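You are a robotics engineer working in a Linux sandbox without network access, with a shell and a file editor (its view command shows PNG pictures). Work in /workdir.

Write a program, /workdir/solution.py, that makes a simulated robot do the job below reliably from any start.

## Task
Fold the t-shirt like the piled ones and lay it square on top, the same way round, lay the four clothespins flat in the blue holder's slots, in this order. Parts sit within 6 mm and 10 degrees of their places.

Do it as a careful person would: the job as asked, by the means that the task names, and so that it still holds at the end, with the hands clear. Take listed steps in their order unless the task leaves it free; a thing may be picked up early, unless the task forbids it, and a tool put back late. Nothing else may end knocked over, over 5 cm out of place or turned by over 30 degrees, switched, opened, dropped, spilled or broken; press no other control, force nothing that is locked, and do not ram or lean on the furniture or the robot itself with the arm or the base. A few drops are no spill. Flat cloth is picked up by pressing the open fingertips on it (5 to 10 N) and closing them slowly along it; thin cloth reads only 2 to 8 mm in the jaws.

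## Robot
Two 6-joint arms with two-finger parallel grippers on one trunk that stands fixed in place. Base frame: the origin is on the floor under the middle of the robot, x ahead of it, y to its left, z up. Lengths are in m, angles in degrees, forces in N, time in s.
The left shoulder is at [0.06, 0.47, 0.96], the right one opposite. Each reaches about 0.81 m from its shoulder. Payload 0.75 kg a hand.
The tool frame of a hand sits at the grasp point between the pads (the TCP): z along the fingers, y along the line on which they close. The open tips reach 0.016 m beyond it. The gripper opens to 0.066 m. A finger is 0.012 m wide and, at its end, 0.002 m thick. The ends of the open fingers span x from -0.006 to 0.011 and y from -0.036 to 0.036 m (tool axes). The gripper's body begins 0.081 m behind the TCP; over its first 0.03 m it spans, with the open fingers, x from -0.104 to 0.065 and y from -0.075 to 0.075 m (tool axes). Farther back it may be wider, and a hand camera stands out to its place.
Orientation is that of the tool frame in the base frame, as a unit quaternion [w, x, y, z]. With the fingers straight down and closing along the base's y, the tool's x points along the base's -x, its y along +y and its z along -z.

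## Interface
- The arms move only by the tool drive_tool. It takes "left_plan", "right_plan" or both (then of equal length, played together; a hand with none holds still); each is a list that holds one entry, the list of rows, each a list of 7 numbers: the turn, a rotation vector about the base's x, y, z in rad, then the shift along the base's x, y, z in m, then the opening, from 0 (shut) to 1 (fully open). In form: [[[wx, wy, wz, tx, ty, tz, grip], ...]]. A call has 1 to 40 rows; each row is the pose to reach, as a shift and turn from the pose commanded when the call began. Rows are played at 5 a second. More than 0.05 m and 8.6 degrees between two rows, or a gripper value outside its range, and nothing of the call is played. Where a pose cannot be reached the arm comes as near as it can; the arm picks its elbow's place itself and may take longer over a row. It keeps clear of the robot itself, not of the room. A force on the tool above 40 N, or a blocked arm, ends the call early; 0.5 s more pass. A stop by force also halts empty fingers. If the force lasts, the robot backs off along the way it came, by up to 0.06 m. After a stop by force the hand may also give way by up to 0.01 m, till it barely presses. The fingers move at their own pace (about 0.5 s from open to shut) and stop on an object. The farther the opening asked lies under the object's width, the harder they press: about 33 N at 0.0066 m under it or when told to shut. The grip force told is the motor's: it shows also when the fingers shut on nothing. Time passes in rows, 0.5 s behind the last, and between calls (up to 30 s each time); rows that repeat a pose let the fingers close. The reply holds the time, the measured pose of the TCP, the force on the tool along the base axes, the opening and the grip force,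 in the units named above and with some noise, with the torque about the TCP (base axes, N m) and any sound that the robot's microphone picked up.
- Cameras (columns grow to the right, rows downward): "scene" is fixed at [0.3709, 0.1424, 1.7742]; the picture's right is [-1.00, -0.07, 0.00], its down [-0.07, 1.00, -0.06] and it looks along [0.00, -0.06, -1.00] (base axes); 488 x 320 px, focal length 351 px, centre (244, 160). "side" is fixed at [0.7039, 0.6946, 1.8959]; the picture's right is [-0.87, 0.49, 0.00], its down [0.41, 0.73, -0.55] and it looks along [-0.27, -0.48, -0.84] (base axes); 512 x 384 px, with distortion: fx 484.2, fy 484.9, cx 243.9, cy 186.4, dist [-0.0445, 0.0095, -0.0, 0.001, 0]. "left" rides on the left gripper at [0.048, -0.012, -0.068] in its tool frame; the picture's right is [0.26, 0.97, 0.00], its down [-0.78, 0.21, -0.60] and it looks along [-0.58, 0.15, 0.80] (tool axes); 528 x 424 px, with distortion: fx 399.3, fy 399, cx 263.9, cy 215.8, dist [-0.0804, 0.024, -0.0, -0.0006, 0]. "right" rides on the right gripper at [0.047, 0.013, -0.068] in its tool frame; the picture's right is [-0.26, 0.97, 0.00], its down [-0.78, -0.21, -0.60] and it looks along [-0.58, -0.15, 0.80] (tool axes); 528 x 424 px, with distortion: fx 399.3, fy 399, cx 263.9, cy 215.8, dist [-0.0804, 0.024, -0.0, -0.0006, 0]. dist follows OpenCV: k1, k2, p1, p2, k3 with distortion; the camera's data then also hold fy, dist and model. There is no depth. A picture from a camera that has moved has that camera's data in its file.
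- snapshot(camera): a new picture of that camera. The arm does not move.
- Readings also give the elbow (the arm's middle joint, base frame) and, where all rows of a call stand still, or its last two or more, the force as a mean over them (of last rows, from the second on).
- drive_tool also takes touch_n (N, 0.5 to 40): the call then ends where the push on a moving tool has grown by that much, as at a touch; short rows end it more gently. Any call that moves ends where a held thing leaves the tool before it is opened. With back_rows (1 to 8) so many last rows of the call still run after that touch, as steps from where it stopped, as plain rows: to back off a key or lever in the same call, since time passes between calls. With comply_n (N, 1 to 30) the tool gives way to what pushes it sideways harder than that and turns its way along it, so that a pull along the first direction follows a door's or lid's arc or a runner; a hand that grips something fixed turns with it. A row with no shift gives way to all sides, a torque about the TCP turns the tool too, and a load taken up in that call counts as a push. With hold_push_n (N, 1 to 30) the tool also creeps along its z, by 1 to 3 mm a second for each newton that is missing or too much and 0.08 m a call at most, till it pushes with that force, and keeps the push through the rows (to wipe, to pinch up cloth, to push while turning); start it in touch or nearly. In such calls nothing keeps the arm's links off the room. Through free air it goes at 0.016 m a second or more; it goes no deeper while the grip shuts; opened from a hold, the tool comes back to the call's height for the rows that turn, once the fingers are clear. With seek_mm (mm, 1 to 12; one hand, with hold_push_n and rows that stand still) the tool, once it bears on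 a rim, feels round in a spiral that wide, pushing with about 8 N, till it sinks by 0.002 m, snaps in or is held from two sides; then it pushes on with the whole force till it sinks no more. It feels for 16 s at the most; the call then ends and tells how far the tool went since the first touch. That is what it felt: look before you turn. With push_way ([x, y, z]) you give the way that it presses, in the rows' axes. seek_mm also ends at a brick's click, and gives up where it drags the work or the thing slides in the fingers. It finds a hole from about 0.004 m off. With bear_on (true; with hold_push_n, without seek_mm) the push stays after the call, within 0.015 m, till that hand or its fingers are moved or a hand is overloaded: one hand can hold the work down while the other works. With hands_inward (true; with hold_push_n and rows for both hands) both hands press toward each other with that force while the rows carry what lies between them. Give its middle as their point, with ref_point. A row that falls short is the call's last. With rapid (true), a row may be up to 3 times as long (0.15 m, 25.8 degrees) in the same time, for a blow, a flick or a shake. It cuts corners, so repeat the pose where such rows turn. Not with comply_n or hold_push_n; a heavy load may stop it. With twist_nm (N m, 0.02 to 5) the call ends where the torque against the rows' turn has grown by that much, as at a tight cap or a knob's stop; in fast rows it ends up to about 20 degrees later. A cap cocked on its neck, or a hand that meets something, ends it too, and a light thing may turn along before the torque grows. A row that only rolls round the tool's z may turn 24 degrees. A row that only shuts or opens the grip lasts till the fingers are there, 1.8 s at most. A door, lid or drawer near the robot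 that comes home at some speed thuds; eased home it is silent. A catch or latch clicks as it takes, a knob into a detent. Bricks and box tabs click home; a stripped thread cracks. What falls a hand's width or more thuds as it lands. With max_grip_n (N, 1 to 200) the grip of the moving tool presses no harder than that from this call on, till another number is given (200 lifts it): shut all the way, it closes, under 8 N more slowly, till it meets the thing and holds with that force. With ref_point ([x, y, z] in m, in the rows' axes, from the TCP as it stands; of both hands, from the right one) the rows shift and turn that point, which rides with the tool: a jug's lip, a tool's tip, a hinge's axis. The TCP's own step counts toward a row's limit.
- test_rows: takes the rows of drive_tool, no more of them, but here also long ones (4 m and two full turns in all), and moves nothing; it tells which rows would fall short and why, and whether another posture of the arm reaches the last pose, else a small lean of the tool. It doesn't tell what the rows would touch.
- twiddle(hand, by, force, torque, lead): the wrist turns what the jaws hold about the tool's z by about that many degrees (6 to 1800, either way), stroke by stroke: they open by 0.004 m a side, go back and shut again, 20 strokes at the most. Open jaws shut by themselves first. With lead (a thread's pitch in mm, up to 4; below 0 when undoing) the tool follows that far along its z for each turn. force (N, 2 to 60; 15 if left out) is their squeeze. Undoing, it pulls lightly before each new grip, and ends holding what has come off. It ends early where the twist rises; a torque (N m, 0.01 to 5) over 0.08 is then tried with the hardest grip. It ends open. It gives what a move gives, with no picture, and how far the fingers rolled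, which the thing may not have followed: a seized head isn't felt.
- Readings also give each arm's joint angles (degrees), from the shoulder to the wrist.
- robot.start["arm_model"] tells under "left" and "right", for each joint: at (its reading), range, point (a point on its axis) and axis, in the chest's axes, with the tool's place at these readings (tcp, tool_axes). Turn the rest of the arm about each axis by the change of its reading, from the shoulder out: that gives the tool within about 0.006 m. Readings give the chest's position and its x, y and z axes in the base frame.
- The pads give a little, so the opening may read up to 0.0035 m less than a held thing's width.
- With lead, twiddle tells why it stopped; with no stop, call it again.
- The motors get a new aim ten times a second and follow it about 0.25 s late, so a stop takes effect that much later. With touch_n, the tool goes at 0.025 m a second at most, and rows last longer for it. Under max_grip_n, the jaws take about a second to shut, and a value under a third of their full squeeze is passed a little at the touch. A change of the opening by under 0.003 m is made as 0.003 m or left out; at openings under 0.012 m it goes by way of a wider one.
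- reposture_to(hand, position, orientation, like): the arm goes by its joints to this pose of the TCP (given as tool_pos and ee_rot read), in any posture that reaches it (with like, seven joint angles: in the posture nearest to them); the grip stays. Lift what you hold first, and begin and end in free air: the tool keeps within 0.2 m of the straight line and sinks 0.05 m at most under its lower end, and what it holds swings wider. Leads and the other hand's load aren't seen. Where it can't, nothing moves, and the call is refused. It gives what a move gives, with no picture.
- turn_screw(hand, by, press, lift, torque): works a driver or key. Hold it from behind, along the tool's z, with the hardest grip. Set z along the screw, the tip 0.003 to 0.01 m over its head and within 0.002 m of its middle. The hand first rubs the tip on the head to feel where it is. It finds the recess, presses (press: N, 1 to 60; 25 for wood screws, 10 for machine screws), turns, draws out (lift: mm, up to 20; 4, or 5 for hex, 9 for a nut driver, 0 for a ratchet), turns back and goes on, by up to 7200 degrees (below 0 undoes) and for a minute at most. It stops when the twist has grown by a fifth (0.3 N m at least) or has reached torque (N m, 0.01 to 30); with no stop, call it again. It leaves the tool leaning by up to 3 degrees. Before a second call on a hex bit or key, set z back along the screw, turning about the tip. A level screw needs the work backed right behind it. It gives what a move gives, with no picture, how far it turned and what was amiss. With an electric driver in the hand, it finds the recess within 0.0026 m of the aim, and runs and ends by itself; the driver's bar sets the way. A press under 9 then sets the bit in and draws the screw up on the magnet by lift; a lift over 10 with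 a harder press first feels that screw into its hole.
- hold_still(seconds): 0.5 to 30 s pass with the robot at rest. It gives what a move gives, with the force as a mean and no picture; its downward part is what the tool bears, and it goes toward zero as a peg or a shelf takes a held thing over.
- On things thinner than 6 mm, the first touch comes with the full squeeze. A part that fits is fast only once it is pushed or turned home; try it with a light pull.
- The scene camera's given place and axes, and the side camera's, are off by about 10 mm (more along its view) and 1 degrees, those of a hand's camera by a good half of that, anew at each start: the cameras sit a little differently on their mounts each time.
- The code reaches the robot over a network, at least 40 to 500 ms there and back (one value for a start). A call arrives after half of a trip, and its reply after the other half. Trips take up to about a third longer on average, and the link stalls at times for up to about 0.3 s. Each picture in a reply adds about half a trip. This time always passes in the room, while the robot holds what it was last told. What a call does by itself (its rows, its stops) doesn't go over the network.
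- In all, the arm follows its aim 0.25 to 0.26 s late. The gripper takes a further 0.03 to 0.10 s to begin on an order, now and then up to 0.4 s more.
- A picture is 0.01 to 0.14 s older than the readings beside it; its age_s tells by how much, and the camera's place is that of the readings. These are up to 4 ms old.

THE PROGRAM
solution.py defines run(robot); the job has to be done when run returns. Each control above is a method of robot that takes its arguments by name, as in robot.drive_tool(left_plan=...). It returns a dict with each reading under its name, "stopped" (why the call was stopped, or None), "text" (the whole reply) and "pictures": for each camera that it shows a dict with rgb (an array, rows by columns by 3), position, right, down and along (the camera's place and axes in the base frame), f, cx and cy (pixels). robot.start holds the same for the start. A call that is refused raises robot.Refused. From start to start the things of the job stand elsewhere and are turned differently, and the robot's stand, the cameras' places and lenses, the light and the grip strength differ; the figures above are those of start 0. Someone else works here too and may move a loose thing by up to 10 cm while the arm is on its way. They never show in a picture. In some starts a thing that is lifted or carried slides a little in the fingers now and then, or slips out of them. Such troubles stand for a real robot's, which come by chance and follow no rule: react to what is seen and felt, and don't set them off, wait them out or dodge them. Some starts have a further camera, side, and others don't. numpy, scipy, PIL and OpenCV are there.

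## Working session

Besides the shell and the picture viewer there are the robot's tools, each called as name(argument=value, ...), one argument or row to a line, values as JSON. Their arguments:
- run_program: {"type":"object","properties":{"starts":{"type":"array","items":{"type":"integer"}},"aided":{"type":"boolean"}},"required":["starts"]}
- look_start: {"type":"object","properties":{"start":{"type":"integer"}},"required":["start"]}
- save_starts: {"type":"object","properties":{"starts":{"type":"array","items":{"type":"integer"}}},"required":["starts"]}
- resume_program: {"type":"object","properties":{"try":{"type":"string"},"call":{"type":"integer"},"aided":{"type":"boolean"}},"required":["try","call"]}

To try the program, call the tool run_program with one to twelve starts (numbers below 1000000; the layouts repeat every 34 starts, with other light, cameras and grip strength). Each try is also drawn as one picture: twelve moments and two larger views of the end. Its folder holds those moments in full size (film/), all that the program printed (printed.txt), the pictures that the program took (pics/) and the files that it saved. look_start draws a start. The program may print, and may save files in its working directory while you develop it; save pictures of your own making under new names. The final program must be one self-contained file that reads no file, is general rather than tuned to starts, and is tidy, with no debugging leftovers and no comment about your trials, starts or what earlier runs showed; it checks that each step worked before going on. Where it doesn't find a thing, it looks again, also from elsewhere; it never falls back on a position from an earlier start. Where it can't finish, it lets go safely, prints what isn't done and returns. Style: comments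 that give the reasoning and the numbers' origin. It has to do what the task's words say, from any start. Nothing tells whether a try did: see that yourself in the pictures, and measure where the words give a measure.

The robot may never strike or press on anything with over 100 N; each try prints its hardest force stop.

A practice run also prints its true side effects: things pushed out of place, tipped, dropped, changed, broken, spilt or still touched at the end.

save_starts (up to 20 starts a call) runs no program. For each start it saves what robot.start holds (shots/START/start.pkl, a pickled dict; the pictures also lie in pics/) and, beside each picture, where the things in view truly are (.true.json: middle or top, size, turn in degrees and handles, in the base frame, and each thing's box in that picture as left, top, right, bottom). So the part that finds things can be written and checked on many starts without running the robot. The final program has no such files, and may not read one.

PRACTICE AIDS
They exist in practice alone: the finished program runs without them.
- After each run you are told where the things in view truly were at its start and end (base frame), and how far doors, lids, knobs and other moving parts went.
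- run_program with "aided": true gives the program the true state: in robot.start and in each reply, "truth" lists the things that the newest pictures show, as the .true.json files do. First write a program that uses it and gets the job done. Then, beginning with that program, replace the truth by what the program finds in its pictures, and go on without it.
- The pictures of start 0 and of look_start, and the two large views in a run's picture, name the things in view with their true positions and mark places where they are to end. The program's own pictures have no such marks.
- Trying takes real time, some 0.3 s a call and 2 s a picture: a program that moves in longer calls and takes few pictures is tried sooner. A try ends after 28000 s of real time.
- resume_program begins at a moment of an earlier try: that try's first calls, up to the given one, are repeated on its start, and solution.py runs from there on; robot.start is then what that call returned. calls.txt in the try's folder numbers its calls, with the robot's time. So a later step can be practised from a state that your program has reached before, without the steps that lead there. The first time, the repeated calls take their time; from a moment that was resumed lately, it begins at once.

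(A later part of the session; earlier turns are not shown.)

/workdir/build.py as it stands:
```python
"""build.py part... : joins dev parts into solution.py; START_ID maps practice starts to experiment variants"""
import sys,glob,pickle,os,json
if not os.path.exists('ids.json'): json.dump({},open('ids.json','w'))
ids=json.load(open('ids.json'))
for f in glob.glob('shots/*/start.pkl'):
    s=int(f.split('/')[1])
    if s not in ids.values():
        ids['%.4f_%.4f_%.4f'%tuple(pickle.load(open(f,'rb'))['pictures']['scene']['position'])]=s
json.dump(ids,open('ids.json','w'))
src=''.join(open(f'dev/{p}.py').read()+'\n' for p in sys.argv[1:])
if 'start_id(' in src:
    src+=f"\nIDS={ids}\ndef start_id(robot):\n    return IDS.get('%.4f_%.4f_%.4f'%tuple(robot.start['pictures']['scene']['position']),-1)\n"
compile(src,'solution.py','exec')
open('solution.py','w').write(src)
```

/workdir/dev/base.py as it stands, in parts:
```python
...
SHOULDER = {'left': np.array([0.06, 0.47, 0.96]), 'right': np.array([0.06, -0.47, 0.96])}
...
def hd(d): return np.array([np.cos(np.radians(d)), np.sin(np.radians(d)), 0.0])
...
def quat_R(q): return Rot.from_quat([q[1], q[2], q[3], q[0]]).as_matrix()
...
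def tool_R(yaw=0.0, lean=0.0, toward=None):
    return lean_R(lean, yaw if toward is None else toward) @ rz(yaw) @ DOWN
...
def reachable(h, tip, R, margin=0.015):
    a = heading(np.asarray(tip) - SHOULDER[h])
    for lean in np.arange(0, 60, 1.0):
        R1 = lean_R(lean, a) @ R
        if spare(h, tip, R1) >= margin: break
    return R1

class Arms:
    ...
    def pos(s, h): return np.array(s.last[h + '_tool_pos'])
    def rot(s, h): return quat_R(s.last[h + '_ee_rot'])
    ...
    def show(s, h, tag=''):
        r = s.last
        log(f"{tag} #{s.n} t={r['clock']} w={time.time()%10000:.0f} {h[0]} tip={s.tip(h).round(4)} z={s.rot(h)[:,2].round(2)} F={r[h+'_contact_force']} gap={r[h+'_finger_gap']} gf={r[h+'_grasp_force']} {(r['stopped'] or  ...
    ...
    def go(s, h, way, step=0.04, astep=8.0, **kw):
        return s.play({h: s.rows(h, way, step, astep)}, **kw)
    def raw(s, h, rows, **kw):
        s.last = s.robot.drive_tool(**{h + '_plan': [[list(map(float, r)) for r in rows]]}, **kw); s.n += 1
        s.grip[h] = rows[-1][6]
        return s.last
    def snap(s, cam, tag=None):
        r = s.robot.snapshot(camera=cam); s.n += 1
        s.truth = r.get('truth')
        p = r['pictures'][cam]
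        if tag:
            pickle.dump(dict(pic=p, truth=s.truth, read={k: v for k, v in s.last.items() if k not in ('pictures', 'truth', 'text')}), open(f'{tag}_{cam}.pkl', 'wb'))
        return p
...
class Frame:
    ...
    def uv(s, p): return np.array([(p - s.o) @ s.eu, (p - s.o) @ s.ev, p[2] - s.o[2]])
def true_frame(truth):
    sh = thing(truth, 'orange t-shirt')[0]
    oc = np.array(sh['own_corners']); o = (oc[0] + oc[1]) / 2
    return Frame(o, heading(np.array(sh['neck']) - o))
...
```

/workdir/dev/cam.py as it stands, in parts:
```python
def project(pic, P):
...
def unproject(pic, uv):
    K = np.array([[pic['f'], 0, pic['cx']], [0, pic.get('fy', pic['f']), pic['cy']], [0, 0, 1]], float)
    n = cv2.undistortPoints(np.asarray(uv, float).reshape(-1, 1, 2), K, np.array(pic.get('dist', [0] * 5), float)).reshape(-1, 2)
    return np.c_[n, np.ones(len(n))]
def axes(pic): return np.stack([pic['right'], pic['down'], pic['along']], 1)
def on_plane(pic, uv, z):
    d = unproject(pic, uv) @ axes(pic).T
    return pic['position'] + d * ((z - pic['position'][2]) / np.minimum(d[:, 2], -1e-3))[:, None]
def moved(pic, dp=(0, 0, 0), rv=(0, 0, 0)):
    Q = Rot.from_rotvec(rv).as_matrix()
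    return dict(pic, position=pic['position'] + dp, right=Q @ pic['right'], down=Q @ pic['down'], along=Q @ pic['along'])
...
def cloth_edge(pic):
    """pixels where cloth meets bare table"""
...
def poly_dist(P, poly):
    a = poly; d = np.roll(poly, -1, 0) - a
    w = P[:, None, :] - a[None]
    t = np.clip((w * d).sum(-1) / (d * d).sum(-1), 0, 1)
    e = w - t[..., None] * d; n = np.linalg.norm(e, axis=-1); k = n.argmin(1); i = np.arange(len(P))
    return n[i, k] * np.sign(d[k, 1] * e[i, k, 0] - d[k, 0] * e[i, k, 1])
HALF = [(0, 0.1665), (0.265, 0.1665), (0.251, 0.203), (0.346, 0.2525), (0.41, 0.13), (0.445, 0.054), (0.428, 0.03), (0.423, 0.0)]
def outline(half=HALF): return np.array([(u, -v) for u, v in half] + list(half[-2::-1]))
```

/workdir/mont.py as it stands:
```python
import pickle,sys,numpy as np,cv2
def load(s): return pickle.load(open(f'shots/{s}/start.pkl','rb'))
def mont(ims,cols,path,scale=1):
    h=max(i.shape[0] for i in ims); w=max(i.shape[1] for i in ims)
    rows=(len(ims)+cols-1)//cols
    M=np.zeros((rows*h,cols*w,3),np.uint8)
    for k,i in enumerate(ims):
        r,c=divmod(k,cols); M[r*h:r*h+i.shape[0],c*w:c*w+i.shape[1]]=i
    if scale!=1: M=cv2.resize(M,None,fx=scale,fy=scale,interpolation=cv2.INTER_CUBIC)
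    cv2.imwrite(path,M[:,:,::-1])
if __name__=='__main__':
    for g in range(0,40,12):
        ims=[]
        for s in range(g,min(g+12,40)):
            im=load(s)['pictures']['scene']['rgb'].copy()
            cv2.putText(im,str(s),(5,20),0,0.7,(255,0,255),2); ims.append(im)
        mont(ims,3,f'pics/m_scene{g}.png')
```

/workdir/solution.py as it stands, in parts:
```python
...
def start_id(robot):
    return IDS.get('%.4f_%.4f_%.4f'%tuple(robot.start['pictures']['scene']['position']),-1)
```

```bash
cd /workdir; sed -i 's/^HALF = .*/HALF = [(0, 0.166), (0.265, 0.166), (0.250, 0.204), (0.342, 0.261), (0.3995, 0.163), (0.438, 0.067), (0.449, 0.054), (0.436, 0.026), (0.434, 0.0)]/' dev/cam.py
cat > t.py <<'E'
exec(open('dev/base.py').read()); exec(open('dev/cam.py').read())
from mont import *
from scipy.optimize import least_squares
import glob
def finger_edge(pic):
    v=cv2.GaussianBlur(pic['rgb'].max(2).astype(np.float32),(0,0),0.8)
    hi=cv2.dilate(v,np.ones((9,9),np.uint8)); lo=cv2.erode(v,np.ones((9,9),np.uint8))
    dark=((v<75)|((hi-lo>70)&(v<(hi+lo)/2)&(lo<60))).astype(np.uint8)
    dark=cv2.morphologyEx(dark,cv2.MORPH_OPEN,np.ones((3,3),np.uint8))
    cs,_=cv2.findContours(dark,cv2.RETR_EXTERNAL,cv2.CHAIN_APPROX_NONE)
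    p=np.concatenate([c[:,0] for c in cs if cv2.contourArea(c)>3000])
    return p[(hi[p[:,1],p[:,0]]>110)&(p[:,0]>3)&(p[:,0]<524)&(p[:,1]>3)&(p[:,1]<330)].astype(float)
def local(pic,r,h):
    R=quat_R(r[h+'_ee_rot']); t=np.array(r[h+'_tool_pos'])
    return dict(pic,position=R.T@(pic['position']-t),right=R.T@pic['right'],down=R.T@pic['down'],along=R.T@pic['along'])
def wedge(m,gap,sg):
    g=gap/2
    return np.array([[m[0],g+m[1],-0.014],[m[2],g+m[3],0.016],[m[4],g+m[5],0.016],[m[6],g+m[7],-0.014]])*[1,sg,1]
def resid(c,uv,m,gap,x):
    n=unproject(c,uv)[:,:2]; c=moved(c,x[:3],x[3:]); out=[]
    for sg in(-1,1):
        P=(wedge(m,gap,sg)-c['position'])@axes(c); out.append(poly_dist(n,(P[:,:2]/P[:,2:])[::-sg]))
    out=np.array(out); return out[abs(out).argmin(0),np.arange(len(n))]*400
data=[]
for f in sorted(glob.glob('runs/006_*/V0_left.pkl')):
    D=pickle.load(open(f,'rb')); data.append((local(D['pic'],D['read'],'left'),finger_edge(D['pic']),D['read']['left_finger_gap']))
for s in range(40):
    d=load(s); data.append((local(d['pictures']['left'],d,'left'),finger_edge(d['pictures']['left']),0.066))
m=np.array([0.012,0.012,0.006,0.001,-0.006,0.0,-0.012,0.0])
def fit(c,uv,gap,m):
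    x=np.zeros(6); keep=uv[:,1]<260
    for th,sc in((50,10),(15,3),(5,1)):
        keep=(abs(resid(c,uv,m,gap,x))<th)
        # only the part near the tips
        tips=project(moved(c,x[:3],x[3:]),np.array([[0,-gap/2,0.016],[0,gap/2,0.016]]))
        keep&=np.linalg.norm(uv[:,None]-tips[None],axis=-1).min(1)<85
        x=least_squares(lambda x:np.r_[resid(c,uv[keep],m,gap,x),x[:3]/0.005,x[3:]/0.008*3],x,loss='soft_l1',f_scale=sc,x_scale=0.005).x
    return x,uv[keep]
for it in range(4):
    F=[fit(*d,m) for d in data]
    good=[i for i in range(len(data)) if len(F[i][1])>280]
    def f(z):
        return np.concatenate([resid(data[i][0],F[i][1][::3],z[:8],data[i][2],F[i][0]-np.r_[np.mean([F[j][0][:3] for j in good],0),0,0,0]*0) for i in good]+[(z[[2,4,5]]-[0.006,-0.006,0])*30000])
    m=least_squares(f,m,loss='soft_l1',x_scale=0.003).x
    print(m.round(4),len(good),np.mean([F[j][0] for j in good],0).round(4),np.std([F[j][0] for j in good],0).round(4))
print([ (len(F[i][1]),round(resid(data[i][0],F[i][1],m,data[i][2],F[i][0]).std(),2)) for i in range(0,len(data),3)])
ims=[]
for i in (0,1,2,9,10,11):
    c=moved(data[i][0],F[i][0][:3],F[i][0][3:]); im=np.clip(255*(c['rgb']/255.)**0.5,0,255).astype(np.uint8)
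    for sg in(-1,1): cv2.polylines(im,[project(c,wedge(m,0.066,sg)).round().astype(np.int32)],False,(255,0,255))
    ims.append(im[60:300])
mont(ims,3,'pics/a.png')
E
python3 t.py
```

```text
[ 0.0116  0.0136  0.0061 -0.0002 -0.0046 -0.0001 -0.0159  0.0028] 39 [-0.0026 -0.0008 -0.0006  0.0011  0.0117 -0.0065] [0.0042 0.003  0.0058 0.0228 0.0165 0.0105]
[ 0.0115  0.0141  0.006  -0.0002 -0.0042 -0.0003 -0.0154  0.0028] 46 [-0.0035 -0.0007  0.0008 -0.0035  0.0084 -0.0077] [0.0047 0.0036 0.0067 0.0056 0.0105 0.0081]
[ 0.0114  0.0144  0.006  -0.0002 -0.0041 -0.0003 -0.0149  0.0025] 45 [-0.0033 -0.0009  0.0012 -0.0046  0.0065 -0.0084] [0.0049 0.0035 0.0072 0.0058 0.0099 0.0073]
[ 0.0114  0.0144  0.006  -0.0002 -0.0041 -0.0003 -0.0145  0.0023] 46 [-0.0033 -0.0006  0.0011 -0.0029  0.0047 -0.0075] [0.005  0.0034 0.0071 0.005  0.0098 0.0071]
[(365, np.float64(0.61)), (370, np.float64(0.63)), (359, np.float64(0.34)), (384, np.float64(1.46)), (363, np.float64(0.33)), (361, np.float64(0.34)), (361, np.float64(0.37)), (364, np.float64(0.35)), (355, np.float64(0.37)), (381, np.float64(1.19)), (375, np.float64(1.17)), (361, np.float64(0.34)), (185, np.float64(2.23)), (361, np.float64(0.42)), (360, np.float64(0.34)), (368, np.float64(0.37))]
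```

View /workdir/pics/a.png

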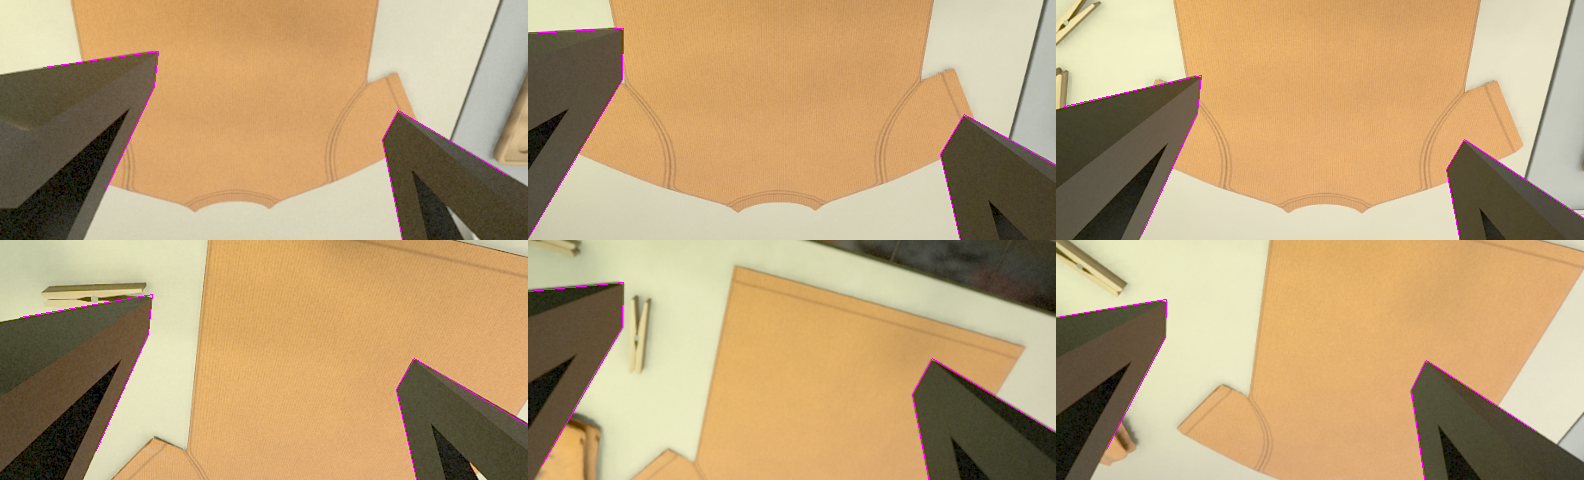

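```bash
cd /workdir
cat >> dev/cam.py <<'E'

from scipy.optimize import least_squares
FINGER = np.array([[0.0134, 0.0144, -0.014], [0.008, -0.0002, 0.016], [-0.0021, -0.0003, 0.016], [-0.0125, 0.0023, -0.014]])
def local(pic, r, h):
    R = quat_R(r[h + '_ee_rot']); t = np.array(r[h + '_tool_pos'])
    return dict(pic, position=R.T @ (pic['position'] - t), right=R.T @ pic['right'], down=R.T @ pic['down'], along=R.T @ pic['along'])
def finger_edge(pic):
    v = cv2.GaussianBlur(pic['rgb'].max(2).astype(np.float32), (0, 0), 0.8)
    hi = cv2.dilate(v, np.ones((9, 9), np.uint8)); lo = cv2.erode(v, np.ones((9, 9), np.uint8))
    dark = ((v < 75) | ((hi - lo > 70) & (v < (hi + lo) / 2) & (lo < 60))).astype(np.uint8)
    dark = cv2.morphologyEx(dark, cv2.MORPH_OPEN, np.ones((3, 3), np.uint8))
    cs, _ = cv2.findContours(dark, cv2.RETR_EXTERNAL, cv2.CHAIN_APPROX_NONE)
    p = np.concatenate([c[:, 0] for c in cs if cv2.contourArea(c) > 3000])
    return p[(hi[p[:, 1], p[:, 0]] > 110) & (p[:, 0] > 3) & (p[:, 0] < 524) & (p[:, 1] > 3) & (p[:, 1] < 330)].astype(float)
def fit_fingers(c, gap):
    uv = finger_edge(c); n = unproject(c, uv)[:, :2]
    def resid(x, n):
        m = moved(c, x[:3], x[3:]); out = []
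        for sg in (-1, 1):
            P = ((FINGER + [0, gap / 2, 0]) * [1, sg, 1] - m['position']) @ axes(m)
            out.append(poly_dist(n, (P[:, :2] / P[:, 2:])[::-sg]))
        out = np.array(out)
        return out[abs(out).argmin(0), np.arange(len(n))] * c['f']
    x = np.zeros(6)
    for th, sc in ((60, 10), (25, 5), (10, 2), (4, 1)):
        tips = project(moved(c, x[:3], x[3:]), np.array([[0, -gap / 2, 0.016], [0, gap / 2, 0.016]]))
        keep = (abs(resid(x, n)) < th) & (np.linalg.norm(uv[:, None] - tips[None], axis=-1).min(1) < 85)
        x = least_squares(lambda x: np.r_[resid(x, n[keep]), x[:3] / 0.005, x[3:] / 0.003], x, loss='soft_l1', f_scale=sc, x_scale=0.005).x
    return x, int((abs(resid(x, n[keep])) < 1.5).sum())
def joint_axes(model, q):
    Q, t, out = np.eye(3), np.array([0, 0, 0.96]), []
    for j in range(7):
        a, p = np.array(model['axis'][j]), np.array(model['point'][j])
        if not a.any(): continue
        out.append((Q @ p + t, Q @ a))
        T = Rot.from_rotvec(a * np.radians(q[j] - model['at'][j])).as_matrix()
        t = t + Q @ (p - T @ p); Q = Q @ T
    return out, Q @ model['tcp'] + t
E
cat > dev/e4.py <<'E'
def look_pose(target, dist, yaw, lean, h):
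    R = tool_R(yaw, lean)
    ray = R @ np.array([-0.42, 0.15 if h == 'left' else -0.15, 0.89]); cam = R @ np.array([0.048, 0, -0.084])
    return target - ray * dist - cam, R
def run(robot):
    A = Arms(robot)
    pickle.dump(robot.start['arm_model'], open('model.pkl', 'wb'))
    S = true_frame(robot.start['truth'])
    k = 0
    for h, views in (('left', [(0.2, 0, 0.42, -15, -10), (0.25, 0.1, 0.3, -60, 0), (0.25, 0.1, 0.25, -100, -10), (0.1, -0.05, 0.3, -90, -20), (0.02, 0.1, 0.25, 0, -20), (0.02, 0.12, 0.2, 80, -10), (0.3, 0.17, 0.2, 0, 10), (0.3, -0.17, 0.25, -20, 20), (0.28, 0.1, 0.3, 60, 0), (0.4, 0, 0.35, 0, 15), (0.02, -0.1, 0.25, -30, 0)]),
                     ('right', [(0.2, -0.1, 0.45, 45, 10), (0.2, -0.1, 0.45, 80, 10), (0.25, -0.15, 0.45, 20, 20), (0.05, -0.12, 0.3, 90, 0), (0.05, -0.12, 0.3, 130, 0), (0.15, -0.1, 0.5, 70, 25), (0.3, -0.2, 0.3, 40, 25)])):
        for u, v, d, yaw, lean in views:
            p, R = look_pose(S(u, v), d, yaw, lean, h)
            A.go(h, [(p, reachable(h, p, R))], step=0.04, astep=8); A.raw(h, [[0,0,0,0,0,0,1]])
            A.show(h, 'view'); A.snap(h, f'C{k:02d}'); k += 1
        if h == 'left': A.go(h, [([0.3, 0.5, 1.0], tool_R(0))])
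E
python3 build.py base cam e4
```

```text
(no output)
```

run_program(
  starts=[6,30,17,20],
  aided=true,
)

```text
start 6: the program ran to its end; ended at 80 s after 55 calls; force stops 0; side effects: none; picture: runs/007_start6/film.png
truly, at the start (base frame, m): orange t-shirt middle [0.494, 0.239, 0.742], its own corners (two of the hem, then the upper outer ends) [[0.255, 0.083, 0.742], [0.271, 0.416, 0.742], [0.621, 0.485, 0.743], [0.597, -0.019, 0.743]], the middle of its top edge [0.697, 0.229, 0.742], 100% lying open; blue holder middle [0.322, -0.287, 0.746], turned 168.0 degrees; clothespin middle [0.298, -0.042, 0.748], turned -112.0 degrees; clothespin middle [0.266, -0.176, 0.748], turned -16.0 degrees; clothespin middle [0.41, -0.047, 0.748], turned 104.0 degrees; clothespin middle [0.344, -0.157, 0.748], turned -94.0 degrees; folded orange t-shirt middle [0.603, -0.251, 0.771], turned -79.0 degrees; folded orange t-shirt middle [0.614, -0.238, 0.75], turned -82.0 degrees
truly, at the end (base frame, m): orange t-shirt middle [0.494, 0.239, 0.742], its own corners (two of the hem, then the upper outer ends) [[0.255, 0.083, 0.742], [0.271, 0.416, 0.742], [0.621, 0.485, 0.743], [0.597, -0.019, 0.743]], the middle of its top edge [0.697, 0.229, 0.742], 100% lying open; blue holder middle [0.322, -0.287, 0.746], turned 168.0 degrees; clothespin middle [0.298, -0.042, 0.748], turned -112.0 degrees; clothespin middle [0.266, -0.176, 0.748], turned -16.0 degrees; clothespin middle [0.41, -0.047, 0.748], turned 104.0 degrees; clothespin middle [0.344, -0.157, 0.748], turned -94.0 degrees; mustard pot middle [0.297, 0.579, 0.757], turned 90.0 degrees; salt pot middle [0.332, 0.634, 0.768], turned 90.0 degrees; pepper pot middle [0.257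, 0.634, 0.768], turned 90.0 degrees; folded orange t-shirt middle [0.603, -0.251, 0.771], turned -79.0 degrees; folded orange t-shirt middle [0.614, -0.238, 0.75], turned -82.0 degrees; egg spoon middle [0.295, 0.685, 0.748], turned -88.0 degrees; egg spoon middle [0.295, 0.734, 0.748], turned -92.0 degrees; egg cup middle [0.331, 0.797, 0.758], turned 90.0 degrees; egg cup middle [0.259, 0.797, 0.758], turned 90.0 degrees; breakfast tray middle [0.497, 0.783, 0.751], turned -90.0 degrees

start 30: the program ran to its end; ended at 59 s after 55 calls; force stops 0; side effects: none; picture: runs/007_start30/film.png
truly, at the start (base frame, m): orange t-shirt middle [0.497, 0.295, 0.742], its own corners (two of the hem, then the upper outer ends) [[0.271, 0.121, 0.742], [0.26, 0.454, 0.742], [0.603, 0.552, 0.743], [0.621, 0.047, 0.743]], the middle of its top edge [0.7, 0.303, 0.742], 100% lying open; blue holder middle [0.283, -0.248, 0.746], turned 13.0 degrees; clothespin middle [0.373, -0.021, 0.748], turned 61.0 degrees; clothespin middle [0.281, -0.11, 0.748], turned -83.0 degrees; clothespin middle [0.265, -0.026, 0.748], turned 180.0 degrees; clothespin middle [0.377, -0.097, 0.748], turned 11.0 degrees; folded orange t-shirt middle [0.59, -0.137, 0.771], turned -105.0 degrees; folded orange t-shirt middle [0.599, -0.137, 0.75], turned -108.0 degrees
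truly, at the end (base frame, m): orange t-shirt middle [0.497, 0.295, 0.742], its own corners (two of the hem, then the upper outer ends) [[0.271, 0.121, 0.742], [0.26, 0.454, 0.742], [0.603, 0.552, 0.743], [0.621, 0.047, 0.743]], the middle of its top edge [0.7, 0.303, 0.742], 100% lying open; blue holder middle [0.283, -0.248, 0.746], turned 13.0 degrees; clothespin middle [0.373, -0.021, 0.748], turned 61.0 degrees; clothespin middle [0.281, -0.11, 0.748], turned -83.0 degrees; clothespin middle [0.265, -0.026, 0.748], turned 180.0 degrees; clothespin middle [0.377, -0.097, 0.748], turned 11.0 degrees; folded orange t-shirt middle [0.59, -0.137, 0.771], turned -105.0 degrees; folded orange t-shirt middle [0.599, -0.137, 0.75], turned -108.0 degrees

start 17: the program ran to its end; ended at 80 s after 55 calls; force stops 0; side effects: none; picture: runs/007_start17/film.png
truly, at the start (base frame, m): orange t-shirt middle [0.495, 0.208, 0.742], its own corners (two of the hem, then the upper outer ends) [[0.277, 0.025, 0.742], [0.251, 0.357, 0.742], [0.59, 0.469, 0.743], [0.629, -0.034, 0.743]], the middle of its top edge [0.697, 0.224, 0.742], 100% lying open; blue holder middle [0.289, -0.309, 0.746], turned -82.0 degrees; clothespin middle [0.324, -0.051, 0.748], turned 109.0 degrees; clothespin middle [0.254, -0.03, 0.748], turned -71.0 degrees; clothespin middle [0.256, -0.148, 0.748], turned 64.0 degrees; clothespin middle [0.391, -0.198, 0.748], turned -75.0 degrees; folded orange t-shirt middle [0.63, -0.215, 0.771], turned -70.0 degrees; folded orange t-shirt middle [0.639, -0.206, 0.75], turned -72.0 degrees
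truly, at the end (base frame, m): orange t-shirt middle [0.495, 0.208, 0.742], its own corners (two of the hem, then the upper outer ends) [[0.277, 0.025, 0.742], [0.251, 0.357, 0.742], [0.59, 0.469, 0.743], [0.629, -0.034, 0.743]], the middle of its top edge [0.697, 0.224, 0.742], 100% lying open; blue holder middle [0.289, -0.309, 0.746], turned -82.0 degrees; clothespin middle [0.324, -0.051, 0.748], turned 109.0 degrees; clothespin middle [0.254, -0.03, 0.748], turned -71.0 degrees; clothespin middle [0.256, -0.148, 0.748], turned 64.0 degrees; clothespin middle [0.391, -0.198, 0.748], turned -75.0 degrees; mustard pot middle [0.297, 0.579, 0.757], turned 90.0 degrees; folded orange t-shirt middle [0.63, -0.215, 0.771], turned -70.0 degrees; folded orange t-shirt middle [0.639, -0.206, 0.75], turned -72.0 degrees; breakfast tray middle [0.497, 0.783, 0.751], turned -90.0 degrees

start 20: the program ran to its end; ended at 72 s after 55 calls; force stops 0; side effects: none; picture: runs/007_start20/film.png
truly, at the start (base frame, m): orange t-shirt middle [0.504, 0.249, 0.742], its own corners (two of the hem, then the upper outer ends) [[0.267, 0.091, 0.742], [0.278, 0.423, 0.742], [0.627, 0.497, 0.743], [0.61, -0.007, 0.743]], the middle of its top edge [0.707, 0.242, 0.742], 100% lying open; blue holder middle [0.377, -0.292, 0.746], turned 170.0 degrees; clothespin middle [0.29, -0.132, 0.748], turned 73.0 degrees; clothespin middle [0.353, -0.052, 0.748], turned -90.0 degrees; clothespin middle [0.44, -0.036, 0.748], turned -56.0 degrees; clothespin middle [0.533, -0.085, 0.748], turned 155.0 degrees; folded orange t-shirt middle [0.587, -0.249, 0.771], turned -89.0 degrees; folded orange t-shirt middle [0.597, -0.245, 0.75], turned -91.0 degrees
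truly, at the end (base frame, m): orange t-shirt middle [0.504, 0.249, 0.742], its own corners (two of the hem, then the upper outer ends) [[0.267, 0.091, 0.742], [0.278, 0.423, 0.742], [0.627, 0.497, 0.743], [0.61, -0.007, 0.743]], the middle of its top edge [0.707, 0.242, 0.742], 100% lying open; blue holder middle [0.377, -0.292, 0.746], turned 170.0 degrees; clothespin middle [0.29, -0.132, 0.748], turned 73.0 degrees; clothespin middle [0.353, -0.052, 0.748], turned -90.0 degrees; clothespin middle [0.44, -0.036, 0.748], turned -56.0 degrees; clothespin middle [0.533, -0.085, 0.748], turned 155.0 degrees; mustard pot middle [0.347, 0.579, 0.757], turned 90.0 degrees; pepper pot middle [0.307, 0.634, 0.768], turned 90.0 degrees; salt pot middle [0.382, 0.634, 0.768], turned 90.0 degrees; folded orange t-shirt middle [0.587, -0.249, 0.771], turned -89.0 degrees; folded orange t-shirt middle [0.597, -0.245, 0.75], turned -91.0 degrees; egg spoon middle [0.344, 0.686, 0.748], turned -88.0 degrees; egg spoon middle [0.344, 0.734, 0.748], turned -92.0 degrees; egg cup middle [0.309, 0.797, 0.758], turned 90.0 degrees; egg cup middle [0.381, 0.797, 0.758], turned 90.0 degrees
```

```bash
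cd /workdir; cat > t.py <<'E'
exec(open('dev/base.py').read()); exec(open('dev/cam.py').read())
import glob,sys
poly=outline()
np.set_printoptions(suppress=True,linewidth=150)
for d in sorted(glob.glob('runs/007_*')):
  M=pickle.load(open(d+'/model.pkl','rb')); S=None
  for h in('left','right'):
    Ds=[pickle.load(open(f,'rb')) for f in sorted(glob.glob(f'{d}/C*_{h}.pkl'))]
    S=S or true_frame(Ds[0]['truth'])
    ff=[fit_fingers(local(D['pic'],D['read'],h),D['read'][h+'_finger_gap']) for D in Ds]
    xf=np.median([f[0] for f in ff if f[1]>280],0)
    V=[]
    for D in Ds:
        r=D['read']; ax,tcp=joint_axes(M[h],r[h+'_joint angles'])
        V.append((D['pic'],cloth_edge(D['pic'])[::4],ax,quat_R(r[h+'_ee_rot']),np.array(r[h+'_tool_pos'])))
    def cam(v,x):
        pic,_,ax,R,t=v
        # camera turns about the fingertips, so that the finger fit is kept
        pic=moved(pic,R@xf[:3],R@xf[3:]); tip=t+R[:,2]*0.016
        w=R@x[6:9]; pic=moved(pic,np.cross(w,pic['position']-tip),w)
        dq=x[:6].copy()
        for j,(p,a) in enumerate(ax):
            tau=np.cross(t-p,[0,0,-1])@a
            dq[j]+=x[12+j]*tau
        w=sum(a*k for (p,a),k in zip(ax,dq)); dp=sum(np.cross(a*k,pic['position']-p) for (p,a),k in zip(ax,dq))
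        return moved(pic,dp+x[9:12],w)
    def res(v,x,uv,y=np.zeros(6)):
        P=on_plane(moved(cam(v,x),y[:3],y[3:]),uv,0.743)-S.o
        return poly_dist(np.c_[P@S.eu,P@S.ev],poly)
    for name,sig in(('joints',np.r_[[0.1]*6,[0.015]*3,[1e-4]*3,[1e-4]*6]),('+base',np.r_[[0.1]*6,[0.015]*3,[0.02]*3,[1e-4]*6]),('+sag',np.r_[[0.1]*6,[0.015]*3,[0.02]*3,[0.2]*6])):
        x=np.zeros(18)
        for th,sc in((0.05,0.01),(0.02,0.004),(0.01,0.001)):
            K=[v[1][abs(res(v,x,v[1]))<th] for v in V]
            x=least_squares(lambda x:np.concatenate([res(v,x,k) for v,k in zip(V,K) if len(k)]+[x/sig*0.004]),x,loss='soft_l1',f_scale=sc,x_scale=sig,max_nfev=12).x
        print(d[9:],h,name,np.degrees(x[:9]).round(1),(x[9:12]*1000).round(0),np.degrees(x[12:]).round(1) if name=='+sag' else '','rms',[round(1000*np.sqrt(np.mean(res(v,x,k)**2)),1).item() if len(k) else 0 for v,k in zip(V,K)])
E
python3 t.py
```

```text
start17 left joints [ 1.  -0.   0.  -2.9  2.6  0.8 -0.3 -0.3 -0.2] [10.  1.  0.]  rms [0.8, 1.6, 1.0, 1.3, 1.0, 0.5, 1.4, 1.3, 1.6, 1.7, 2.0]
start17 left +base [ 1.2  0.   0.  -2.8  2.7 -3.  -0.2 -0.3 -4. ] [11.  2.  1.]  rms [0.8, 1.7, 0.9, 1.1, 0.9, 0.3, 1.2, 1.4, 1.2, 1.7, 1.9]
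start17 left +sag [ 0.9  2.1 -1.8 -2.6  1.8 -6.9 -0.5 -0.5 -7.7] [11.  1.  8.] [-0.  -2.7  7.3 -2.8 -9.9 -0. ] rms [0.7, 1.4, 0.8, 1.2, 0.8, 0.3, 0.7, 1.6, 1.2, 1.5, 1.3]
start17 right joints [-0.6 -0.2 -0.4  1.   2.1  7.5  0.  -0.2 -8.6] [ 0. -0.  0.]  rms [0.9, 1.4, 0.9, 0.5, 0.6, 1.9, 1.3]
start17 right +base [-0.3 -0.2 -0.3  1.   2.2  7.9  0.1 -0.3 -8.9] [ 3. -1. -0.]  rms [0.9, 1.5, 0.8, 0.6, 0.6, 1.8, 1.2]
start17 right +sag [ 0.  -1.3 -0.6  1.1  1.8 -0.6 -0.1 -0.1 -0. ] [ 6. -3.  1.] [-0.   1.6  2.1 -0.1  0.5  0. ] rms [1.0, 1.3, 0.9, 0.6, 0.7, 1.6, 1.0]
start20 left joints [-0.1 -0.  -0.3  0.6  0.1 -0.4 -0.1 -0.3  0. ] [-2. -0.  0.]  rms [1.0, 2.0, 1.2, 1.0, 0.5, 0.4, 0.9, 1.5, 1.9, 0.8, 1.5]
start20 left +base [-0.2  0.1 -0.4  0.6  0.2 -0.4 -0.1 -0.3  0. ] [-3. -0.  0.]  rms [1.1, 1.9, 1.3, 0.9, 0.4, 0.5, 1.0, 1.6, 2.1, 0.8, 1.4]
start20 left +sag [-0.2 -0.1 -0.   0.6  0.4 -0.5 -0.1 -0.2 -0. ] [-3. -0. -1.] [-0.   0.3 -2.   3.4  2.6 -0. ] rms [0.9, 1.8, 1.2, 1.0, 0.5, 0.5, 0.9, 1.4, 1.9, 0.8, 1.5]
start20 right joints [-1.3 -0.  -0.9  3.1  2.2 10.4 -0.2 -0.4 -7.5] [ 0. -0.  0.]  rms [1.3, 1.4, 1.1, 1.3, 0.6, 1.9, 1.4]
start20 right +base [-1.1  0.  -0.8  3.1  2.  10.1 -0.2 -0.4 -7.1] [ 2. -1.  1.]  rms [1.3, 1.4, 1.1, 1.3, 0.6, 1.9, 1.4]
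start20 right +sag [-0.9 -1.1  1.3  3.1  1.8  8.2 -0.3 -0.5 -5. ] [ 5. -1.  0.] [-0.   1.  -4.4  2.2  5.8  0. ] rms [1.2, 1.3, 1.0, 1.3, 0.8, 1.7, 1.3]
start30 left joints [-1.4 -0.4  0.1  4.3 -0.8  4.7  0.1 -0.7  3.9] [-3.  3.  0.]  rms [0.7, 1.7, 0.7, 0.9, 0.4, 1.2, 1.0, 0.9, 2.3, 0.6, 1.4]
start30 left +base [-1.3 -0.2 -0.1  4.3 -0.8  4.3  0.2 -0.7  3.5] [-4.  4.  1.]  rms [0.7, 1.7, 0.7, 0.7, 0.4, 0.7, 1.2, 1.3, 2.3, 0.6, 1.1]
start30 left +sag [-1.4 -0.4  0.4  4.3 -0.8  1.   0.1 -0.7  0.3] [-3.  4. -0.] [ 0.   0.4 -2.2  3.3  1.5  0. ] rms [0.7, 1.5, 0.6, 0.8, 0.3, 0.6, 1.0, 1.2, 2.0, 1.0, 1.4]
start30 right joints [ 0.7  0.2 -0.3 -2.4  0.1  2.   0.  -0.3  0. ] [0. 0. 0.]  rms [1.1, 1.3, 1.2, 1.3, 0.6, 1.6, 1.3]
start30 right +base [ 0.8  0.1 -0.2 -2.4  0.1  2.2  0.  -0.3 -0.1] [1. 1. 0.]  rms [1.0, 1.3, 1.1, 1.3, 0.5, 1.6, 1.2]
start30 right +sag [ 0.6 -0.7 -2.8 -2.4  1.   1.9  0.1 -0.2 -0. ] [-1.  3. -2.] [  0.    0.5   8.4  -1.2 -12.9   0.1] rms [1.0, 1.3, 1.0, 1.1, 0.4, 1.5, 1.2]
start6 left joints [-1.4 -0.4  0.2  3.8 -1.1 -3.7 -0.1 -0.6  0.2] [-4.  0.  0.]  rms [0.9, 1.7, 1.3, 0.7, 0.6, 0.7, 0.8, 0.8, 1.9, 0.6, 1.4]
start6 left +base [-1.4  0.   0.   3.8 -1.2 -3.7 -0.  -0.5  0.1] [-4.  0.  3.]  rms [0.8, 1.4, 1.1, 0.5, 0.5, 0.5, 1.0, 1.0, 1.9, 0.6, 1.2]
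start6 left +sag [-1.4 -0.6  0.6  3.8 -1.  -3.9  0.  -0.5  0. ] [-4.  0.  1.] [-0.   0.9 -2.2  2.5  2.   0. ] rms [0.7, 1.5, 1.1, 0.5, 0.4, 0.5, 0.9, 1.0, 1.6, 0.7, 1.2]
start6 right joints [ 0.5 -0.4  0.2 -0.9 -1.2  3.7  0.1 -0.4  0.2] [-3. -0.  0.]  rms [1.3, 1.6, 1.1, 1.7, 0.9, 1.8, 2.4]
start6 right +base [ 0.2 -0.2  0.1 -1.1 -1.1 -8.   0.1 -0.3 11.6] [-6.  2.  3.]  rms [1.3, 1.4, 1.2, 1.4, 0.6, 1.6, 1.5]
start6 right +sag [ 0.5 -1.5  1.  -1.  -1.3  3.9 -0.1 -0.3  0. ] [-2.  1.  1.] [ 0.   1.5 -1.8  2.6  5.7 -0. ] rms [1.3, 1.3, 1.1, 1.4, 1.2, 1.4, 1.3]
```

```bash
cd /workdir
cat > dev/kin.py <<'E'
MIRROR = {'left': -1.0, 'right': 1.0}
def Ry(a): return np.array([[np.cos(a), 0, np.sin(a)], [0, 1, 0], [-np.sin(a), 0, np.cos(a)]])
def Rz(a): return np.array([[np.cos(a), -np.sin(a), 0], [np.sin(a), np.cos(a), 0], [0, 0, 1]])
def fk(h, q):
    m = MIRROR[h]
    upper = Rz(m * q[0]) @ Ry(q[1]); fore = upper @ Ry(q[2])
    R = fore @ Rz(m * q[3]) @ Ry(q[4]) @ Rz(m * q[5])
    return SHOULDER[h] + upper @ [0.06, 0, 0.3] + fore[:, 2] * 0.3 + R[:, 2] * 0.2, R
def ik(h, p, R):
    m = MIRROR[h]; w = p - R[:, 2] * 0.2 - SHOULDER[h]
    turn, r = np.arctan2(w[1], w[0]), np.hypot(w[0], w[1])
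    a, b, d = np.hypot(0.06, 0.3), 0.3, np.hypot(r, w[2]); crook = np.arctan2(0.06, 0.3)
    bend = np.arccos(np.clip((d * d - a * a - b * b) / (2 * a * b), -1, 1))
    q1 = np.arctan2(r, w[2]) - np.arctan2(b * np.sin(bend), a + b * np.cos(bend)) - crook
    q2 = bend + crook
    W = (Rz(turn) @ Ry(q1 + q2)).T @ R
    return np.array([m * turn, q1, q2, m * np.arctan2(W[1, 2], W[0, 2]), np.arccos(np.clip(W[2, 2], -1, 1)), m * np.arctan2(W[2, 1], -W[2, 0])])
E
cat > dev/e5.py <<'E'
def run(robot):
    A = Arms(robot); rng = np.random.default_rng(start_id(robot)); out = []
    cmd = {h: (A.pos(h), A.rot(h)) for h in ('left', 'right')}
    def rec(kind):
        out.append((kind, dict(cmd), {k: v for k, v in A.last.items() if k not in ('pictures', 'truth', 'text')}))
    def to(goal, step=0.03):
        args = {}
        n = max(int(max(np.linalg.norm(goal[h][0] - cmd[h][0]) / step, Rot.from_matrix(goal[h][1] @ cmd[h][1].T).magnitude() / 0.13)) + 1 for h in cmd)
        for h in cmd:
            rv = Rot.from_matrix(goal[h][1] @ cmd[h][1].T).as_rotvec(); d = goal[h][0] - cmd[h][0]
            args[h + '_plan'] = [[[*map(float, rv * k / n), *map(float, d * k / n), 1] for k in range(1, n + 1)]]
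        A.last = robot.drive_tool(**args); cmd.update(goal)
    rec('start')
    for i in range(8):
        g = {}
        for h in cmd:
            r = rng.uniform(0.3, 0.55); a = rng.uniform(-5, 35) * MIRROR[h]
            p = SHOULDER[h] + hd(a) * r; p[2] = rng.uniform(0.86, 0.9)
            g[h] = (p, tool_R(rng.uniform(-60, 60), rng.uniform(0, 15), a))
        to(g); rec('big')
        if i % 2: to(dict(cmd)); rec('wait')
        for j in range(3):
            d = {h: rng.normal(0, 0.004, 3) for h in cmd}
            for k in range(3):
                to({h: (cmd[h][0] + d[h], cmd[h][1]) for h in cmd}); rec('small')
    pickle.dump(out, open('fric.pkl', 'wb'))
E
python3 build.py base kin e5
```

```text
(no output)
```

run_program(
  starts=[11,29],
)

```text
start 11: the program ran to its end; ended at 83 s after 84 calls; force stops 0; side effects: none; picture: runs/008_start11/film.png
truly, at the start (base frame, m): orange t-shirt middle [0.577, 0.305, 0.742], its own corners (two of the hem, then the upper outer ends) [[0.345, 0.139, 0.742], [0.346, 0.472, 0.742], [0.692, 0.557, 0.743], [0.691, 0.052, 0.743]], the middle of its top edge [0.78, 0.305, 0.742], 100% lying open; blue holder middle [0.427, -0.281, 0.746], turned -177.0 degrees; clothespin middle [0.351, -0.061, 0.748], turned -63.0 degrees; clothespin middle [0.374, -0.164, 0.748], turned -98.0 degrees; clothespin middle [0.502, -0.018, 0.748], turned 35.0 degrees; clothespin middle [0.446, -0.098, 0.748], turned -8.0 degrees
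truly, at the end (base frame, m): orange t-shirt middle [0.577, 0.305, 0.742], its own corners (two of the hem, then the upper outer ends) [[0.345, 0.139, 0.742], [0.346, 0.472, 0.742], [0.692, 0.557, 0.743], [0.691, 0.052, 0.743]], the middle of its top edge [0.78, 0.305, 0.742], 100% lying open; blue holder middle [0.427, -0.281, 0.746], turned -177.0 degrees; clothespin middle [0.351, -0.061, 0.748], turned -63.0 degrees; clothespin middle [0.374, -0.164, 0.748], turned -98.0 degrees; clothespin middle [0.502, -0.018, 0.748], turned 35.0 degrees; clothespin middle [0.446, -0.098, 0.748], turned -8.0 degrees; folded orange t-shirt middle [0.676, -0.185, 0.771], turned -98.0 degrees; folded orange t-shirt middle [0.685, -0.189, 0.75], turned -100.0 degrees; mustard pot middle [0.397, 0.629, 0.757], turned 90.0 degrees; pepper pot middle [0.357, 0.684, 0.768], turned 90.0 degrees; salt pot middle [0.432, 0.684, 0.768], turned 90.0 degrees; egg spoon middle [0.395, 0.735, 0.748], turned -88.0 degrees

start 29: the program ran to its end; ended at 80 s after 84 calls; force stops 0; side effects: none; picture: runs/008_start29/film.png
truly, at the start (base frame, m): orange t-shirt middle [0.574, 0.32, 0.742], its own corners (two of the hem, then the upper outer ends) [[0.344, 0.152, 0.742], [0.341, 0.484, 0.742], [0.687, 0.573, 0.743], [0.691, 0.069, 0.743]], the middle of its top edge [0.777, 0.322, 0.742], 100% lying open; blue holder middle [0.415, -0.193, 0.746], turned -22.0 degrees; clothespin middle [0.364, 0.005, 0.748], turned 97.0 degrees; clothespin middle [0.317, -0.06, 0.748], turned 80.0 degrees; clothespin middle [0.446, 0.036, 0.748], turned 101.0 degrees; clothespin middle [0.489, -0.046, 0.748], turned -86.0 degrees
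truly, at the end (base frame, m): orange t-shirt middle [0.574, 0.32, 0.742], its own corners (two of the hem, then the upper outer ends) [[0.344, 0.152, 0.742], [0.341, 0.484, 0.742], [0.687, 0.573, 0.743], [0.691, 0.069, 0.743]], the middle of its top edge [0.777, 0.322, 0.742], 100% lying open; blue holder middle [0.415, -0.193, 0.746], turned -22.0 degrees; clothespin middle [0.364, 0.005, 0.748], turned 97.0 degrees; clothespin middle [0.317, -0.06, 0.748], turned 80.0 degrees; clothespin middle [0.446, 0.036, 0.748], turned 101.0 degrees; clothespin middle [0.489, -0.046, 0.748], turned -86.0 degrees; folded orange t-shirt middle [0.651, -0.134, 0.771], turned -76.0 degrees; folded orange t-shirt middle [0.661, -0.122, 0.75], turned -79.0 degrees
```

```bash
cd /workdir; cat > t.py <<'E'
exec(open('dev/base.py').read()); exec(open('dev/kin.py').read())
import glob
np.set_printoptions(suppress=True,linewidth=170)
for d in sorted(glob.glob('runs/008_*')):
    O=pickle.load(open(d+'/fric.pkl','rb'))
    for h in ('left','right'):
        E=[];T=[];K=[];Qs=[];fe=[]
        for kind,cmd,r in O:
            q=ik(h,np.array(r[h+'_tool_pos']),quat_R(r[h+'_ee_rot'])); qc=ik(h,*cmd[h])
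            qr=np.radians(np.array(r[h+'_joint angles'])[[0,1,3,4,5,6]]); fe.append(np.degrees(q-qr))
            J=np.array([np.r_[(fk(h,q+1e-5*e)[0]-fk(h,q)[0]),Rot.from_matrix(fk(h,q+1e-5*e)[1]@fk(h,q)[1].T).as_rotvec()]/1e-5 for e in np.eye(6)]).T
            T.append(J.T@np.r_[r[h+'_contact_force'],r[h+'_torque']]); E.append(np.degrees(qc-q)); K.append(kind); Qs.append(np.degrees(q))
        E=np.array(E);T=np.array(T)
        print(d,h,'ik-read',np.mean(fe,0).round(2),np.std(fe,0).round(2))
        print('  lo',np.percentile(E,5,0).round(2),'hi',np.percentile(E,95,0).round(2),'corr',np.array([np.corrcoef(E[:,j],T[:,j])[0,1] for j in range(6)]).round(2),'k',np.array([np.polyfit(T[:,j],E[:,j],1)[0] for j in range(6)]).round(2))
        if h=='left' and '11' in d:
            for i in range(1,24): print('    ',K[i].ljust(5),E[i].round(2),(Qs[i]-Qs[i-1]).round(2),T[i].round(2))
E
python3 t.py
```

```text
runs/008_start11 left ik-read [-0.   -0.11  0.07  0.01  0.    0.04] [0.04 0.05 0.05 0.07 0.07 0.09]
  lo [-0.34 -0.58 -1.13 -2.37 -2.99  0.12] hi [ 1.28  1.46  1.48 -0.2  -0.19  2.67] corr [-0.5   0.06 -0.75  0.13  0.39 -0.3 ] k [-1.25  0.11 -0.56  0.76  0.51 -4.57]
     big   [ 0.76 -0.26  1.48 -1.61 -2.84  1.57] [-40.2  -24.87  57.47   1.63 -34.6  -97.33] [-0.21 -0.01 -1.12 -0.02 -0.68  0.06]
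     small [ 0.53  0.54  0.18 -1.63 -2.23  1.6 ] [ 0.02 -0.1  -0.25  0.03  0.25 -0.25] [-0.09  0.43  1.13  0.05  0.47  0.08]
     small [ 0.41  0.89  0.11 -1.75 -2.08  1.52] [-0.09  0.36 -1.51  0.12  0.71 -0.14] [-0.08  0.3   1.12  0.04  0.55  0.06]
     small [ 0.48  0.49  0.25 -1.66 -2.03  1.52] [-0.27  1.13 -1.73 -0.08  0.83 -0.21] [0.36 0.27 1.08 0.25 0.53 0.08]
     small [ 0.46  0.56  0.31 -1.66 -2.16  1.49] [ 0.01  0.55 -0.77 -0.    0.21  0.02] [0.11 0.08 1.14 0.09 0.6  0.04]
     small [ 0.46  0.57  0.2  -1.66 -2.07  1.49] [-0.01  0.61 -0.6   0.   -0.01 -0.01] [0.1  0.14 1.54 0.09 0.91 0.04]
     small [ 0.44  0.54  0.37 -1.65 -2.21  1.47] [ 0.01  0.65 -0.88 -0.    0.24  0.02] [0.06 0.28 1.5  0.04 0.78 0.04]
     small [ 0.81  0.64  0.56 -1.59 -2.36  1.83] [-0.01  1.05 -0.07 -0.08 -1.12  0.  ] [-0.09  0.07  0.62 -0.07  0.37 -0.03]
     small [ 1.11  0.37  0.65 -1.63 -2.17  2.08] [ 0.06  1.45 -0.01  0.03 -1.44  0.11] [-0.38 -0.36  0.48 -0.21  0.46 -0.03]
     small [ 1.18  0.45  0.73 -1.84 -2.25  2.3 ] [ 0.27  1.12 -0.05  0.19 -1.16  0.14] [-0.01 -0.19  0.58 -0.12  0.49 -0.07]
     big   [ 0.37  0.52 -1.05 -1.49 -0.72  1.37] [-14.43  25.07 -42.15  -0.33  18.24  15.5 ] [ 0.04  0.63  1.73  0.01  1.1  -0.02]
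     wait  [ 0.33  0.27 -0.68 -1.49 -0.84  1.33] [ 0.03  0.25 -0.37 -0.    0.12  0.04] [-0.16  0.78  1.75 -0.15  1.06 -0.03]
     small [ 0.72  0.   -0.27 -1.46 -1.1   1.6 ] [-0.02  0.01 -0.24 -0.03  0.34  0.1 ] [-0.1   0.44  1.37 -0.14  0.9  -0.09]
     small [ 1.02 -0.25  0.14 -1.56 -1.39  1.55] [ 0.07 -0.   -0.24  0.09  0.37  0.41] [-0.02  1.15  1.91 -0.09  1.02 -0.06]
     small [ 0.82 -0.54  0.44 -1.57 -1.38  1.35] [ 0.57  0.05 -0.14  0.    0.08  0.57] [-0.06  0.3   0.48 -0.08  0.21 -0.03]
     small [ 0.83 -0.59  1.07 -1.49 -1.81  1.37] [ 0.37 -0.02  0.9  -0.08 -1.02  0.37] [-0.19 -0.46 -1.18 -0.12 -0.71 -0.06]
     small [ 0.83 -0.59  0.98 -1.52 -1.71  1.55] [ 0.39 -0.03  1.55  0.01 -1.52  0.21] [-0.08 -0.21 -1.06 -0.01 -0.73 -0.03]
     small [ 0.77 -0.52  0.65 -1.54 -1.45  1.54] [ 0.45 -0.06  1.72  0.02 -1.67  0.4 ] [-0.13 -0.13 -1.2  -0.1  -0.85 -0.06]
     small [ 0.36  0.34 -0.18 -1.55 -1.36  1.07] [ 0.02  0.02 -1.25  0.01  1.12  0.07] [-0.35  0.33  1.53 -0.18  1.06 -0.  ]
     small [ 0.06  0.29 -0.2  -1.56 -1.18  0.77] [-0.08  0.97 -2.14  0.02  1.07 -0.09] [-0.14  0.44  1.65 -0.05  1.12  0.05]
     small [-0.03  0.19 -0.04 -1.51 -1.36  0.64] [-0.3   1.07 -2.41 -0.04  1.46 -0.25] [0.53 0.27 1.4  0.24 1.02 0.02]
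     big   [ 0.8  -0.46  1.57 -2.   -2.92  1.3 ] [  5.62 -23.48  40.4    0.51 -15.44  -6.77] [-0.37 -0.25 -1.72 -0.04 -1.02  0.07]
     small [ 0.51 -0.47  1.58 -1.99 -2.93  1.5 ] [-0.   -0.54  0.92  0.   -0.37 -0.49] [-0.19  0.18 -1.03 -0.04 -0.71  0.04]
runs/008_start11 right ik-read [-0.   -0.12  0.11  0.   -0.03  0.05] [0.04 0.05 0.07 0.07 0.08 0.08]
  lo [-0.27 -1.35 -1.34 -1.67 -2.09 -0.42] hi [0.87 1.08 1.03 0.51 0.34 1.91] corr [-0.26 -0.15 -0.43 -0.05 -0.02 -0.23] k [-0.36 -0.24 -0.28 -0.35 -0.02 -2.94]
runs/008_start29 left ik-read [-0.01 -0.12  0.11 -0.   -0.02  0.04] [0.03 0.04 0.06 0.07 0.07 0.08]
  lo [-0.45 -0.78 -1.1  -1.73 -1.61 -0.32] hi [ 1.08  1.28  0.84 -0.02  0.34  2.13] corr [-0.49 -0.12 -0.77  0.21  0.31 -0.41] k [-0.95 -0.21 -0.45  1.22  0.28 -7.55]
runs/008_start29 right ik-read [ 0.01 -0.12  0.11 -0.04 -0.01  0.07] [0.05 0.05 0.07 0.08 0.09 0.11]
  lo [-0.74  0.3  -1.94 -1.89 -0.88 -0.76] hi [1.21 1.45 0.19 0.89 0.78 2.33] corr [-0.44  0.12 -0.82  0.18  0.5  -0.19] k [-1.06  0.11 -0.5   1.43  0.39 -4.44]
```

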